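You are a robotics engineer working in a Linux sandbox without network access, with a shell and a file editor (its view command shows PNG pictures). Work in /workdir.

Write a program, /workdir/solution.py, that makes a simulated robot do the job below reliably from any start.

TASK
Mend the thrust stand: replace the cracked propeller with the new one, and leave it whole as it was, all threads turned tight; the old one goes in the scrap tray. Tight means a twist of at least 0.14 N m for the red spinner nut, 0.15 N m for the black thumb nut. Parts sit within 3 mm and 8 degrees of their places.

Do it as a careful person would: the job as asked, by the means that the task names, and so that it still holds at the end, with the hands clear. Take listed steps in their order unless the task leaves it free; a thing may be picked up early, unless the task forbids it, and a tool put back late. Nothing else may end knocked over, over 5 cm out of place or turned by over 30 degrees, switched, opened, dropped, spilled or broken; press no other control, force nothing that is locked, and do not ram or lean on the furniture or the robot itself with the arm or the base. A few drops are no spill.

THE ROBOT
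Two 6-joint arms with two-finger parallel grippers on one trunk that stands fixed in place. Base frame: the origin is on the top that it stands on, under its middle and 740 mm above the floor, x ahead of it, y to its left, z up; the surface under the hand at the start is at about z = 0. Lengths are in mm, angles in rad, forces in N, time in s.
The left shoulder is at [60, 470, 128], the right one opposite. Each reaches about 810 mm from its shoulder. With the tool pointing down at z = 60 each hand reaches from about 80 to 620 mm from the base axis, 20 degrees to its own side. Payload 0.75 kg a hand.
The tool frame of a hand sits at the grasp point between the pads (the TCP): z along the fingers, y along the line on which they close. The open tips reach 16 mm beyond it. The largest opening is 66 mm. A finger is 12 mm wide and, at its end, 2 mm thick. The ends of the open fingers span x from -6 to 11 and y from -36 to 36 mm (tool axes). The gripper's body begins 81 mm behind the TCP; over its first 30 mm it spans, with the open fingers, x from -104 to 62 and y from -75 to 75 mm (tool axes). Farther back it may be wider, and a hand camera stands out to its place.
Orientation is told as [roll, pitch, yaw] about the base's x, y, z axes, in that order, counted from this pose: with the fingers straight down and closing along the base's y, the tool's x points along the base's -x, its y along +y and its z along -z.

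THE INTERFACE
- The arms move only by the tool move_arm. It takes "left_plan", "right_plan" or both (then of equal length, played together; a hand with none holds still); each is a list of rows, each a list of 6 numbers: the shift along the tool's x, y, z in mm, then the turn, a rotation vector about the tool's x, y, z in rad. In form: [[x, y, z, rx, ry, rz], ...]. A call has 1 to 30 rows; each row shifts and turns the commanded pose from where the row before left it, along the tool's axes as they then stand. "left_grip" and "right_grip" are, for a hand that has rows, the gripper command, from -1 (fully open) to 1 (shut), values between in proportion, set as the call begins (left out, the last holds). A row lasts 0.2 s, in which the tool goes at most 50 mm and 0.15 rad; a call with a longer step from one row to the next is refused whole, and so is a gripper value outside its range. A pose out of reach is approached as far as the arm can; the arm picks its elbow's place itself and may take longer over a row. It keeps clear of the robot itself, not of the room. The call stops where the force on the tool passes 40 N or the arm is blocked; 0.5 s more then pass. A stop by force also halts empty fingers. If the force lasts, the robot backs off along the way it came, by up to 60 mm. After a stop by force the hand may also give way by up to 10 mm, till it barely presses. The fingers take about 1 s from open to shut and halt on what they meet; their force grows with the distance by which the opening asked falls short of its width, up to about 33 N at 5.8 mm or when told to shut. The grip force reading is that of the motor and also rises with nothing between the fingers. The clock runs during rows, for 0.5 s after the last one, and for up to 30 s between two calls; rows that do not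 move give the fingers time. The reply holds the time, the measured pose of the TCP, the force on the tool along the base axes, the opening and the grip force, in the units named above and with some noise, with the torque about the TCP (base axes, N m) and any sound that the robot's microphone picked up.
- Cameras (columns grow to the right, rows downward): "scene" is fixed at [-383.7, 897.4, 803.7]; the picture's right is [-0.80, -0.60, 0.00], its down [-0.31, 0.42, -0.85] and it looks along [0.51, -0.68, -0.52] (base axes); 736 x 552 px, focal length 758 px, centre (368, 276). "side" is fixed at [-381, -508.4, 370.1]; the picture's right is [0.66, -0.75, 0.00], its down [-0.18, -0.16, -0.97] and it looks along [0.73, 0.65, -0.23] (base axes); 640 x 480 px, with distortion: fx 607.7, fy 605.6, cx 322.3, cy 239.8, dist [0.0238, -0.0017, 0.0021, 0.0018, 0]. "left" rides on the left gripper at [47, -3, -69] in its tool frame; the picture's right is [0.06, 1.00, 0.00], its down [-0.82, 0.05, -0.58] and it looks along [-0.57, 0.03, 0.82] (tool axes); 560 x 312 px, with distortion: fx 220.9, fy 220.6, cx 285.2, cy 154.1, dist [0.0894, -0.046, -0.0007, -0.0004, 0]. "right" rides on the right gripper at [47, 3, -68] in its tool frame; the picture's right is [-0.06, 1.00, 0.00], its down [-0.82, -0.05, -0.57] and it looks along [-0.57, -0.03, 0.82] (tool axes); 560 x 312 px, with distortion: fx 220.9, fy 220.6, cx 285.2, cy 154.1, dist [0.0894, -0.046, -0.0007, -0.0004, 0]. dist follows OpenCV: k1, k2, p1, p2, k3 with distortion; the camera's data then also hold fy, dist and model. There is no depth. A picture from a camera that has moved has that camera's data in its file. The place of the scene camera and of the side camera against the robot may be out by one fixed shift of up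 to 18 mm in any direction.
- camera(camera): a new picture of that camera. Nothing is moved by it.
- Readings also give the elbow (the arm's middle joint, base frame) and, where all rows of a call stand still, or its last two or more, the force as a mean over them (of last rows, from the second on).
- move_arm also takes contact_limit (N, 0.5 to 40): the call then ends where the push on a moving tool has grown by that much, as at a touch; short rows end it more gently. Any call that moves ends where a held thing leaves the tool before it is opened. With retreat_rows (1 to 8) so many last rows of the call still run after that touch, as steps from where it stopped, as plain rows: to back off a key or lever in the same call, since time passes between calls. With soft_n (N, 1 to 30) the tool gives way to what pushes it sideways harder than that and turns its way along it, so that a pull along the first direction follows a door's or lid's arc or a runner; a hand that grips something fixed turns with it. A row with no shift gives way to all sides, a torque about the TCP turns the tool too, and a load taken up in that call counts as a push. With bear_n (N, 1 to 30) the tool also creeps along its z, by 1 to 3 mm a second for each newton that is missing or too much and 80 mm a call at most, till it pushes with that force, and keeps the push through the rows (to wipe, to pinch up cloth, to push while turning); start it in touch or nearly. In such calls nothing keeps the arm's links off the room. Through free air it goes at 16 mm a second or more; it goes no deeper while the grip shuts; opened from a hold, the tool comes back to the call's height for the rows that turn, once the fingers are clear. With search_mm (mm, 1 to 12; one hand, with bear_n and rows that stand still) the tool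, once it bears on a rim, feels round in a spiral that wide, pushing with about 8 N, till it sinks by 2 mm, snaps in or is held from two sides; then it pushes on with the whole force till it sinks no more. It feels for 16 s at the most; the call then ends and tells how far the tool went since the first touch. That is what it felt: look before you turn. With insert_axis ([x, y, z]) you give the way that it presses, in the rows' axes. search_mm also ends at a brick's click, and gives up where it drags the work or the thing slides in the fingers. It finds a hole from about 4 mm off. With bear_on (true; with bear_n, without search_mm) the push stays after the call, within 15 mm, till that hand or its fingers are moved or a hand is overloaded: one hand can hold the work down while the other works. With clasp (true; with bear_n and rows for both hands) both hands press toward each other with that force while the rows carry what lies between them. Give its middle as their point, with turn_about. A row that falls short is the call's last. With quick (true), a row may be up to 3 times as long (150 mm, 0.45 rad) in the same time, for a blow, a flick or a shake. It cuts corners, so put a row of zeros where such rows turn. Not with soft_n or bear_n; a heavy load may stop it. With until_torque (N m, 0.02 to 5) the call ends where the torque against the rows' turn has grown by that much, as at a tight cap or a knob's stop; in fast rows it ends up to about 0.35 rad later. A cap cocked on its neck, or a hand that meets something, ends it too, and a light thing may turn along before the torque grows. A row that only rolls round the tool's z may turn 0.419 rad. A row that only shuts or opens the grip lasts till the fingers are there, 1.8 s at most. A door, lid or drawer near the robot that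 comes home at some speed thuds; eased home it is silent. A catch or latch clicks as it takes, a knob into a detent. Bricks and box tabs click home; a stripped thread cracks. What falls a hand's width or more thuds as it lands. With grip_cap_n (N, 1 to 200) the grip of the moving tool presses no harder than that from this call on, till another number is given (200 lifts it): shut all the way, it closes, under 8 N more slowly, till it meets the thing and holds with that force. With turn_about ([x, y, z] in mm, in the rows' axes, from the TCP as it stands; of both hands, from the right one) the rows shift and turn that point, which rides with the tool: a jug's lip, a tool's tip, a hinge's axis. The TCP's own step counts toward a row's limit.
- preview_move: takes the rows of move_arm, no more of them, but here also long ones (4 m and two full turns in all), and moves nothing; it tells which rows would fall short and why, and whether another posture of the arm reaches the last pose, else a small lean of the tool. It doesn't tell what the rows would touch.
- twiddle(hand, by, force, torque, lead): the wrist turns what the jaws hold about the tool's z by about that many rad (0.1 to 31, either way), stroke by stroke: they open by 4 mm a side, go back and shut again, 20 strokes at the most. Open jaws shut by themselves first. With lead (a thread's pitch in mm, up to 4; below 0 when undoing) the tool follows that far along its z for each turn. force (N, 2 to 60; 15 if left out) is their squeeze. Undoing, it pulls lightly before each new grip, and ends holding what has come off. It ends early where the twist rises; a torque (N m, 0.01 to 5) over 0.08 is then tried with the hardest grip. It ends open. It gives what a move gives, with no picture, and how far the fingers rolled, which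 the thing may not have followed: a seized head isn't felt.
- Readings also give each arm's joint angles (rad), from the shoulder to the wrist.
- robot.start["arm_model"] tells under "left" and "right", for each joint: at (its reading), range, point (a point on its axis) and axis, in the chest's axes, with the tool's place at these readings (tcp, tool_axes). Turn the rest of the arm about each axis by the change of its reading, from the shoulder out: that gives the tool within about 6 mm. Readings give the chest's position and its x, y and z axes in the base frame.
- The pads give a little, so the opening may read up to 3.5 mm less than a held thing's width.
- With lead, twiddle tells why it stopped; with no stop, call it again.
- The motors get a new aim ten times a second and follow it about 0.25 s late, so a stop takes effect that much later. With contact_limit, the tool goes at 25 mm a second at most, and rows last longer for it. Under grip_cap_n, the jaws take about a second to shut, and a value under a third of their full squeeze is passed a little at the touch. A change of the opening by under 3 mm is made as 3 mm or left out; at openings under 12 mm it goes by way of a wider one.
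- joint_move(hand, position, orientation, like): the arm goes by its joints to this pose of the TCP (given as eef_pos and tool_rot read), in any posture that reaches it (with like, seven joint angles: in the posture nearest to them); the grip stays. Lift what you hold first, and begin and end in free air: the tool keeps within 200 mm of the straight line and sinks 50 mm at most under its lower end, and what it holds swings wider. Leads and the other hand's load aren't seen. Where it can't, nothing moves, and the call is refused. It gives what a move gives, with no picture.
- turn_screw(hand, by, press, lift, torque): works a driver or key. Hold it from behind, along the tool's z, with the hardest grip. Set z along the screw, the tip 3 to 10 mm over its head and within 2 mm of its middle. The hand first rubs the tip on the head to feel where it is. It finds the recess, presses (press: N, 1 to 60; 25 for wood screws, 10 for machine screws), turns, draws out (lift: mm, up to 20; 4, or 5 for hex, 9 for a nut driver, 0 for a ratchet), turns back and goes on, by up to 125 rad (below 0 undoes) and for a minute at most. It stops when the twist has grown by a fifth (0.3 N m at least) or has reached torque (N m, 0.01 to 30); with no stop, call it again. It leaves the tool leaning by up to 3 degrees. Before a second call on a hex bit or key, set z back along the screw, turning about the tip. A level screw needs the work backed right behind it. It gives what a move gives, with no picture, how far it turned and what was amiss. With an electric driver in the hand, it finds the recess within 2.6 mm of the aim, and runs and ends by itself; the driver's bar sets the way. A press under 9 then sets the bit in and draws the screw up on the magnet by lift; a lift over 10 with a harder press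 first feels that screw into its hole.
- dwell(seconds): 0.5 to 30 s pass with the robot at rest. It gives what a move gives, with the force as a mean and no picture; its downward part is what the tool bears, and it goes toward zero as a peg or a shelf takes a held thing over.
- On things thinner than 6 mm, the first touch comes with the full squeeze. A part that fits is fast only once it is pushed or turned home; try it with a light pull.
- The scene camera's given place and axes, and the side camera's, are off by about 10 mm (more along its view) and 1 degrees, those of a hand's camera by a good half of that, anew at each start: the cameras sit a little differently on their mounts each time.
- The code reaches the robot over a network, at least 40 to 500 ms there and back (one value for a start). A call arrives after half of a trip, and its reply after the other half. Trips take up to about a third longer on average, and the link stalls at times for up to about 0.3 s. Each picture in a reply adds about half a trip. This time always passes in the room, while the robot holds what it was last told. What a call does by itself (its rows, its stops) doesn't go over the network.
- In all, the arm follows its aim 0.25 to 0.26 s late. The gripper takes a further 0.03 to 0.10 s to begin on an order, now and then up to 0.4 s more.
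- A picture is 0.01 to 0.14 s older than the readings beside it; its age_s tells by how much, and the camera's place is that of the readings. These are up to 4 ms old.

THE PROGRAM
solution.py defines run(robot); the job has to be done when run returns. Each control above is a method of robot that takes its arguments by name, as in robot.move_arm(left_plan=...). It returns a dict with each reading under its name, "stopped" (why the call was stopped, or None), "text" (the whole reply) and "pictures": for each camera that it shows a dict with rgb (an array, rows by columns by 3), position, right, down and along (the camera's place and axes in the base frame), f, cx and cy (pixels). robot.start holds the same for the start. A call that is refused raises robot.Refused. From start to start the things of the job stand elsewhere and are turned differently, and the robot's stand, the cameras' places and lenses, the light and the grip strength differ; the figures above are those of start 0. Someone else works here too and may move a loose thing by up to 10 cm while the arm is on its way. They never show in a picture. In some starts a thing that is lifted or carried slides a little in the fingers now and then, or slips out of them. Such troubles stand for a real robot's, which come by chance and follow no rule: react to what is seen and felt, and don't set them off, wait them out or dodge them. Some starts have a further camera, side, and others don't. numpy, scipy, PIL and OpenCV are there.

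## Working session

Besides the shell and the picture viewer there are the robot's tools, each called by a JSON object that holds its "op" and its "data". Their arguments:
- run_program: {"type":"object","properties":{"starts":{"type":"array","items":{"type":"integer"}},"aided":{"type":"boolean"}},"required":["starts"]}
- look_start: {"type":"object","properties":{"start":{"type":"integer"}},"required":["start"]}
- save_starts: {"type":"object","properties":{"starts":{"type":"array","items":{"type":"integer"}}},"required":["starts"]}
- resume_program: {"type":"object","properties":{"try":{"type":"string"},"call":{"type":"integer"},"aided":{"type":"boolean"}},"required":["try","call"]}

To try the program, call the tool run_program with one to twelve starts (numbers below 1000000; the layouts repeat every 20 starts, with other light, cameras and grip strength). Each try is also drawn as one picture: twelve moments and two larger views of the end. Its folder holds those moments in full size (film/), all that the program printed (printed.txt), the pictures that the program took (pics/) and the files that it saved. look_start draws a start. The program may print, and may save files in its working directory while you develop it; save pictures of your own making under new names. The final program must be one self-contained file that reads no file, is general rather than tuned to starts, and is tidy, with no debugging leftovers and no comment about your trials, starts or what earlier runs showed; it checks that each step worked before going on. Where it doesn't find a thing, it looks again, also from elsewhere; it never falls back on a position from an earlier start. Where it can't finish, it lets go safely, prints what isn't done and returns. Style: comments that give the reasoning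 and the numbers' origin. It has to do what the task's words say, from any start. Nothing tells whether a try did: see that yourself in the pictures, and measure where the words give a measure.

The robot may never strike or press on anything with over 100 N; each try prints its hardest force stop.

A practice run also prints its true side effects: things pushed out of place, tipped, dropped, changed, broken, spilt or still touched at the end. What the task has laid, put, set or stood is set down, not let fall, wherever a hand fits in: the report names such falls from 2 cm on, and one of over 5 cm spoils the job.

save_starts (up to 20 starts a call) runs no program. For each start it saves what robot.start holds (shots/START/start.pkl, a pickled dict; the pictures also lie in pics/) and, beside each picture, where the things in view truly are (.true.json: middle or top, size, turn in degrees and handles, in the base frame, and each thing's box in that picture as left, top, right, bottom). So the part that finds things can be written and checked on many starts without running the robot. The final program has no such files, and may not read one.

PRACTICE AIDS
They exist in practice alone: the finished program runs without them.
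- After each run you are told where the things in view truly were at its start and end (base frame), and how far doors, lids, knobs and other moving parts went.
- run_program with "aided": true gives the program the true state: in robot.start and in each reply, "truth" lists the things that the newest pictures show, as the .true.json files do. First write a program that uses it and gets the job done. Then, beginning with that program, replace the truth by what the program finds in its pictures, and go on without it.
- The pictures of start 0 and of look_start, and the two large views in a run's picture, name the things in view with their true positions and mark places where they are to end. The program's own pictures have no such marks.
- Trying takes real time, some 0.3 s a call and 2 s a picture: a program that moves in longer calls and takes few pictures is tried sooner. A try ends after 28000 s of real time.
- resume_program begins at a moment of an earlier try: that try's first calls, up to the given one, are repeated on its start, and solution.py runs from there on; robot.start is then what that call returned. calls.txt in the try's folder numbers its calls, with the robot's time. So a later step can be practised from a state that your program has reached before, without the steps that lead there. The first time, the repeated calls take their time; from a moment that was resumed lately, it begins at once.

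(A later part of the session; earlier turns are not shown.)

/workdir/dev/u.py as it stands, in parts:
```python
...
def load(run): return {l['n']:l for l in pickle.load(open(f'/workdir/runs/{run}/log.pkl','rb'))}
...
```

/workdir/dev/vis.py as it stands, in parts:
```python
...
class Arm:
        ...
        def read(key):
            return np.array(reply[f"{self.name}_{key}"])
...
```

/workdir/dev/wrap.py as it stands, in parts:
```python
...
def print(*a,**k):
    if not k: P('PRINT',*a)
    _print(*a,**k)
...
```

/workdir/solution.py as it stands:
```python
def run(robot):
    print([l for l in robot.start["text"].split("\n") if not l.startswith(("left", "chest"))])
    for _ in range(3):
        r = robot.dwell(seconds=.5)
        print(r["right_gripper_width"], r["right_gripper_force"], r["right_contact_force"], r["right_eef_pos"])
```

{"op": "resume_program", "data": {"try": "057_start305", "call": 206}}

```text
start 305: the program ran to its end; ended at 343 s after 3 calls; force stops 0; side effects: ts guard is still touched; picture: runs/058_start305/film.png
truly, at the start (base frame, mm): new propeller middle [265.0, -325.0, 23.0], turned -86.0 degrees; propeller washer middle [265.0, -50.0, 65.0], turned -90.0 degrees; yellow wire guard middle [265.0, -50.0, 77.0], turned -90.0 degrees; red spinner nut middle [265.0, -50.0, 82.0], turned -90.0 degrees; black thumb nut middle [265.0, 62.0, 83.0], turned -90.0 degrees; black thumb nut middle [265.0, -162.0, 83.0], turned -90.0 degrees; cracked propeller middle [265.0, -50.0, 55.0], turned -90.0 degrees; scrap top [318.0, 227.0, 4.0], turned -67.0 degrees; scrap tray middle [318.0, 227.0, 14.0], turned -67.0 degrees; thrust stand leaflet middle [586.0, -52.0, 133.0], turned -88.0 degrees
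truly, at the end (base frame, mm): new propeller middle [265.0, -325.0, 23.0], turned -86.0 degrees; propeller washer middle [265.0, -50.0, 65.0], turned -90.0 degrees; yellow wire guard middle [265.0, -51.0, 77.0], turned -90.0 degrees; red spinner nut middle [265.0, -50.0, 82.0], turned -90.0 degrees; black thumb nut middle [160.0, 102.0, 9.0], turned -3.0 degrees; black thumb nut middle [195.0, -298.0, 9.0], turned -114.0 degrees; cracked propeller middle [265.0, -50.0, 55.0], turned -90.0 degrees; scrap top [318.0, 227.0, 4.0], turned -67.0 degrees; scrap tray middle [318.0, 227.0, 14.0], turned -67.0 degrees; thrust stand leaflet middle [586.0, -52.0, 133.0], turned -88.0 degrees
['t: 339.3', 'right_eef_pos: [263.8, -47.7, 117.0]', 'right_tool_rot: [-0.007, -0.028, -0.045]', 'right_contact_force: [1.1, -0.2, 0.4]', 'right_mean force: [-0.25, 0.25, -0.18]', 'right_moment: [-0.09, 0.0, -0.05]', 'right_gripper_width: 37.0', 'right_gripper_force: 33.1', 'right_joint angles: [1.133, 0.412, 0.0, 1.37, -0.028, 1.356, 1.183]', 'right_elbow: [134.0, -311.9, 379.0]', "right joints allow a turn about the tool's z of: [1.745, -4.189]"]
37.0 33.4 [-0.2, 1.6, 0.8] [263.8, -47.7, 117.0]
37.0 32.7 [-0.3, 0.2, -0.2] [263.8, -47.7, 117.0]
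37.0 32.7 [0.6, 1.0, -1.3] [263.8, -47.7, 117.0]
```

{"op": "resume_program", "data": {"try": "057_start310", "call": 208}}

```text
start 310: the program ran to its end; ended at 323 s after 3 calls; force stops 0; side effects: ts guard is still touched; picture: runs/059_start310/film.png
truly, at the start (base frame, mm): new propeller middle [265.0, -325.0, 23.0], turned -86.0 degrees; propeller washer middle [265.0, -50.0, 65.0], turned -90.0 degrees; yellow wire guard middle [265.0, -50.0, 77.0], turned -90.0 degrees; red spinner nut middle [265.0, -50.0, 82.0], turned -90.0 degrees; black thumb nut middle [265.0, 62.0, 83.0], turned -90.0 degrees; black thumb nut middle [265.0, -162.0, 83.0], turned -90.0 degrees; cracked propeller middle [265.0, -50.0, 55.0], turned -90.0 degrees; scrap top [175.0, 241.0, 4.0], turned -93.0 degrees; thrust stand leaflet middle [532.0, -143.0, 133.0], turned -102.0 degrees; scrap tray middle [175.0, 241.0, 14.0], turned -93.0 degrees
truly, at the end (base frame, mm): new propeller middle [265.0, -325.0, 23.0], turned -86.0 degrees; propeller washer middle [265.0, -50.0, 65.0], turned -90.0 degrees; yellow wire guard middle [265.0, -50.0, 77.0], turned -90.0 degrees; red spinner nut middle [265.0, -50.0, 82.0], turned -90.0 degrees; black thumb nut middle [158.0, 79.0, 9.0], turned 1.0 degrees; black thumb nut middle [193.0, -295.0, 9.0], turned -114.0 degrees; cracked propeller middle [265.0, -50.0, 55.0], turned -90.0 degrees; scrap top [175.0, 241.0, 4.0], turned -93.0 degrees; scrap tray middle [175.0, 241.0, 14.0], turned -93.0 degrees; thrust stand leaflet middle [532.0, -143.0, 133.0], turned -102.0 degrees
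['t: 319.3', 'right_eef_pos: [266.4, -52.6, 116.2]', 'right_tool_rot: [-0.031, -0.007, 0.094]', 'right_contact_force: [0.0, 0.1, 0.8]', 'right_mean force: [0.2, 0.55, 0.13]', 'right_moment: [0.03, 0.03, 0.0]', 'right_gripper_width: 36.3', 'right_gripper_force: 33.2', 'right_joint angles: [1.121, 0.421, 0.0, 1.358, -0.023, 1.388, 1.03]', 'right_elbow: [137.0, -311.1, 377.8]', "right joints allow a turn about the tool's z of: [1.92, -4.014]"]
36.3 33.0 [0.5, -0.8, 0.7] [266.4, -52.6, 116.2]
25.2 32.6 [0.7, 1.0, 0.7] [266.2, -52.3, 117.2]
25.2 32.7 [0.6, 1.2, 0.2] [266.2, -52.3, 117.2]
```

```bash
cd /workdir; cp dev/final_v10.py solution.py; cmp solution.py runs/057_start305/solution.py && echo restored
```

```text
restored
```

```bash
cd /workdir/runs/057_start307; python - <<'E'
import json,glob,os,numpy as np
for n in (486,490,494,496,498,500,502,504,506,511,513,523,526,528,530,534):
    f=glob.glob(f'pics/{n}_*.json')[0];j=json.load(open(f));print(f,np.round(j['position']),np.round(j['along'],2),np.round(j['right'],2))
pics=sorted(int(f.split('_')[0]) for f in os.listdir('pics') if f.endswith('png') and not f.startswith('000'))
L=open('calls.txt').read().split('\n');cams=[int(l.split()[0]) for l in L if 'camera' in l]
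c=dict(zip(pics,cams))[494];print(L[c-1:c+34])
E
```

```text
pics/486_right.json [ 62. -78. 198.] [ 0.58 -0.02 -0.82] [0.09 0.99 0.04]
pics/490_right.json [ 79. -77. 117.] [ 0.57 -0.03 -0.82] [0.1  0.99 0.04]
pics/494_right.json [ 60. -77. 197.] [ 0.57 -0.04 -0.82] [0.1  0.99 0.03]
pics/496_right.json [ 80. -75. 297.] [ 0.57 -0.02 -0.82] [0.09 1.   0.03]
pics/498_right.json [212.  88. 191.] [ 0.6   0.09 -0.79] [0.09 0.98 0.17]
pics/500_right.json [207.  76. 287.] [ 0.66  0.24 -0.71] [0.06 0.93 0.37]
pics/502_right.json [187.  89. 270.] [ 0.89  0.07 -0.44] [0.07 0.95 0.3 ]
pics/504_right.json [233.  57. 295.] [ 0.38  0.43 -0.82] [0.02 0.88 0.48]
pics/506_right.json [ 127. -242.  326.] [ 0.01  0.02 -1.  ] [0.08 1.   0.02]
pics/511_right.json [ 60.   6. 129.] [ 0.22 -0.11 -0.97] [ 0.47  0.89 -0.  ]
pics/513_right.json [ 60.   4. 121.] [ 0.22 -0.12 -0.97] [0.47 0.88 0.  ]
pics/523_right.json [ 59.   3. 120.] [ 0.21 -0.11 -0.97] [ 0.47  0.88 -0.  ]
pics/526_right.json [ 80.  -2. 296.] [ 0.57 -0.03 -0.82] [0.09 1.   0.02]
pics/528_right.json [ 54.   2. 271.] [ 0.87 -0.05 -0.5 ] [0.08 1.   0.05]
pics/530_right.json [116.  -2. 312.] [ 0.15 -0.01 -0.99] [0.08 1.   0.01]
pics/534_right.json [ 52.  -3. 133.] [ 0.25 -0.01 -0.97] [0.09 1.   0.01]
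['444 629.7 s camera', '445 631.6 s move_arm', '446 631.6 s camera', '447 634.6 s move_arm', '448 634.6 s camera', '449 636.4 s move_arm', '450 636.5 s camera', '451 638.1 s move_arm', '452 638.2 s camera', '453 640.8 s move_arm', '454 640.8 s camera', '455 644.7 s move_arm', '456 644.7 s camera', '457 645.0 s preview_move', '458 648.5 s move_arm', '459 650.1 s move_arm', '460 650.1 s camera', '461 651.2 s move_arm', '462 651.2 s camera', '463 652.1 s move_arm', '464 652.9 s move_arm', '465 653.6 s move_arm', '466 654.5 s move_arm', '467 655.7 s move_arm', '468 657.5 s move_arm', '469 658.3 s move_arm', '470 659.1 s move_arm', '471 660.4 s move_arm', '472 660.4 s camera', '473 661.5 s move_arm', '474 663.8 s move_arm', '475 663.9 s camera', '476 665.8 s move_arm', '477 665.8 s camera', '478 668.7 s move_arm']
```

```bash
cd /workdir; python - <<'E'
import re,glob,numpy as np
A={'take_off':[],'pick_up':[]}
for f in sorted(glob.glob('runs/03[4-9]*/dbg.txt')+glob.glob('runs/04[37]*/dbg.txt')):
    t=open(f).read()
    for k in A:
        m=re.search(r'== %s guard.*?closed guard \S+ \S+ \[(.*?)\].*?hold guard \[(.*?)\]'%k,t,re.S)
        if m: A[k].append((float(m.group(1).split()[2]),float(m.group(2).split()[2])))
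for k,v in A.items():
    v=np.array(v);print(k,len(v),'assumed',np.percentile(v[:,0],[0,10,50,90,100]),'measured',np.sort(v[:,1]))
E
```

```text
take_off 58 assumed [82.5  82.77 83.55 84.63 85.1 ] measured [82.2 82.3 82.3 82.4 82.5 82.6 82.6 82.7 82.7 82.7 82.7 82.7 82.7 82.8
 82.8 82.9 83.  83.  83.  83.2 83.2 83.3 83.3 83.3 83.3 83.3 83.3 83.3
 83.4 83.4 83.6 83.6 83.6 83.6 83.6 83.7 83.7 83.8 83.8 83.8 83.8 83.9
 84.  84.  84.1 84.1 84.1 84.1 84.1 84.2 84.3 84.4 84.5 84.7 84.9 85.1
 85.2 90. ]
pick_up 57 assumed [82.5 83.1 83.7 84.3 84.9] measured [82.6 82.8 82.9 82.9 82.9 83.  83.  83.1 83.1 83.2 83.2 83.2 83.3 83.3
 83.4 83.4 83.4 83.5 83.5 83.5 83.5 83.5 83.5 83.5 83.6 83.6 83.6 83.6
 83.6 83.6 83.7 83.7 83.7 83.7 83.8 83.9 83.9 83.9 84.  84.  84.  84.
 84.  84.1 84.1 84.1 84.1 84.2 84.3 84.3 84.3 84.4 84.4 84.6 84.6 84.7
 84.9]
```

```bash
cd /workdir && cmp solution.py dev/final_v10.py && echo same && wc -l solution.py && python -m py_compile solution.py && echo compiles && grep -nE "open\(|pickle|np\.load|imread|imwrite|\.save\(|truth|DEBUG|debug|TODO" solution.py; echo ---; grep -niE "trial|start [0-9]|earlier run|practice|tries|batch" solution.py; echo ---; grep -n "^import\|^from\|print(" solution.py; ls -d */ ; ls tries 2>/dev/null | tail -15
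```

```text
same
1410 solution.py
compiles
---
414:        def misses(trial):
415:            T = moved(guess, trial, pivot)
443:        batches = np.array_split(places, len(places) * len(probe) // 100_000 + 1)  # to spare memory
444:        return np.concatenate([view.shows(kind.colour, batch[:, None] + probe, .5).mean(1) for batch in batches])
---
15:from collections import namedtuple
16:from dataclasses import dataclass
18:import cv2
19:import numpy as np
20:from numpy.linalg import inv, norm, solve
21:from scipy.spatial.transform import Rotation
1364:                print(f"{part.name}: {trouble}")
1394:                print(f"While withdrawing: {trouble}")
1395:        print("Not done: take the hands clear")
1406:        print("The propeller is replaced and all three nuts are tight.")
1408:        print(f"Stopped: {trouble}")
1409:        print("Not done:", "; ".join(step[0] for step in steps) if steps else "the whole job")
__pycache__/
dev/
pics/
runs/
shots/
start0/
```

```bash
cd /workdir && ls runs | tail -15; for d in $(ls -d runs/057* 2>/dev/null); do find $d -name printed.txt | sort | while read f; do echo "== $f"; cat $f | head -12; done; done
```

```text
056_start169
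057_start300
057_start301
057_start302
057_start303
057_start304
057_start305
057_start306
057_start307
057_start308
057_start309
057_start310
057_start311
058_start305
059_start310
== runs/057_start300/printed.txt
washer: it is no longer where it was seen
The propeller is replaced and all three nuts are tight.
== runs/057_start301/printed.txt
The propeller is replaced and all three nuts are tight.
== runs/057_start302/printed.txt
The propeller is replaced and all three nuts are tight.
== runs/057_start303/printed.txt
The propeller is replaced and all three nuts are tight.
== runs/057_start304/printed.txt
The propeller is replaced and all three nuts are tight.
== runs/057_start305/printed.txt
guard: the fingers did not meet it
right thumb nut: it is no longer where it was seen
The propeller is replaced and all three nuts are tight.
== runs/057_start306/printed.txt
The propeller is replaced and all three nuts are tight.
== runs/057_start307/printed.txt
spinner nut: it is no longer where it was seen
spinner nut: the fingers did not meet it
spinner nut: it sits askew in the fingers
The propeller is replaced and all three nuts are tight.
== runs/057_start308/printed.txt
The propeller is replaced and all three nuts are tight.
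== runs/057_start309/printed.txt
The propeller is replaced and all three nuts are tight.
== runs/057_start310/printed.txt
guard: the fingers did not meet it
The propeller is replaced and all three nuts are tight.
== runs/057_start311/printed.txt
The propeller is replaced and all three nuts are tight.
```

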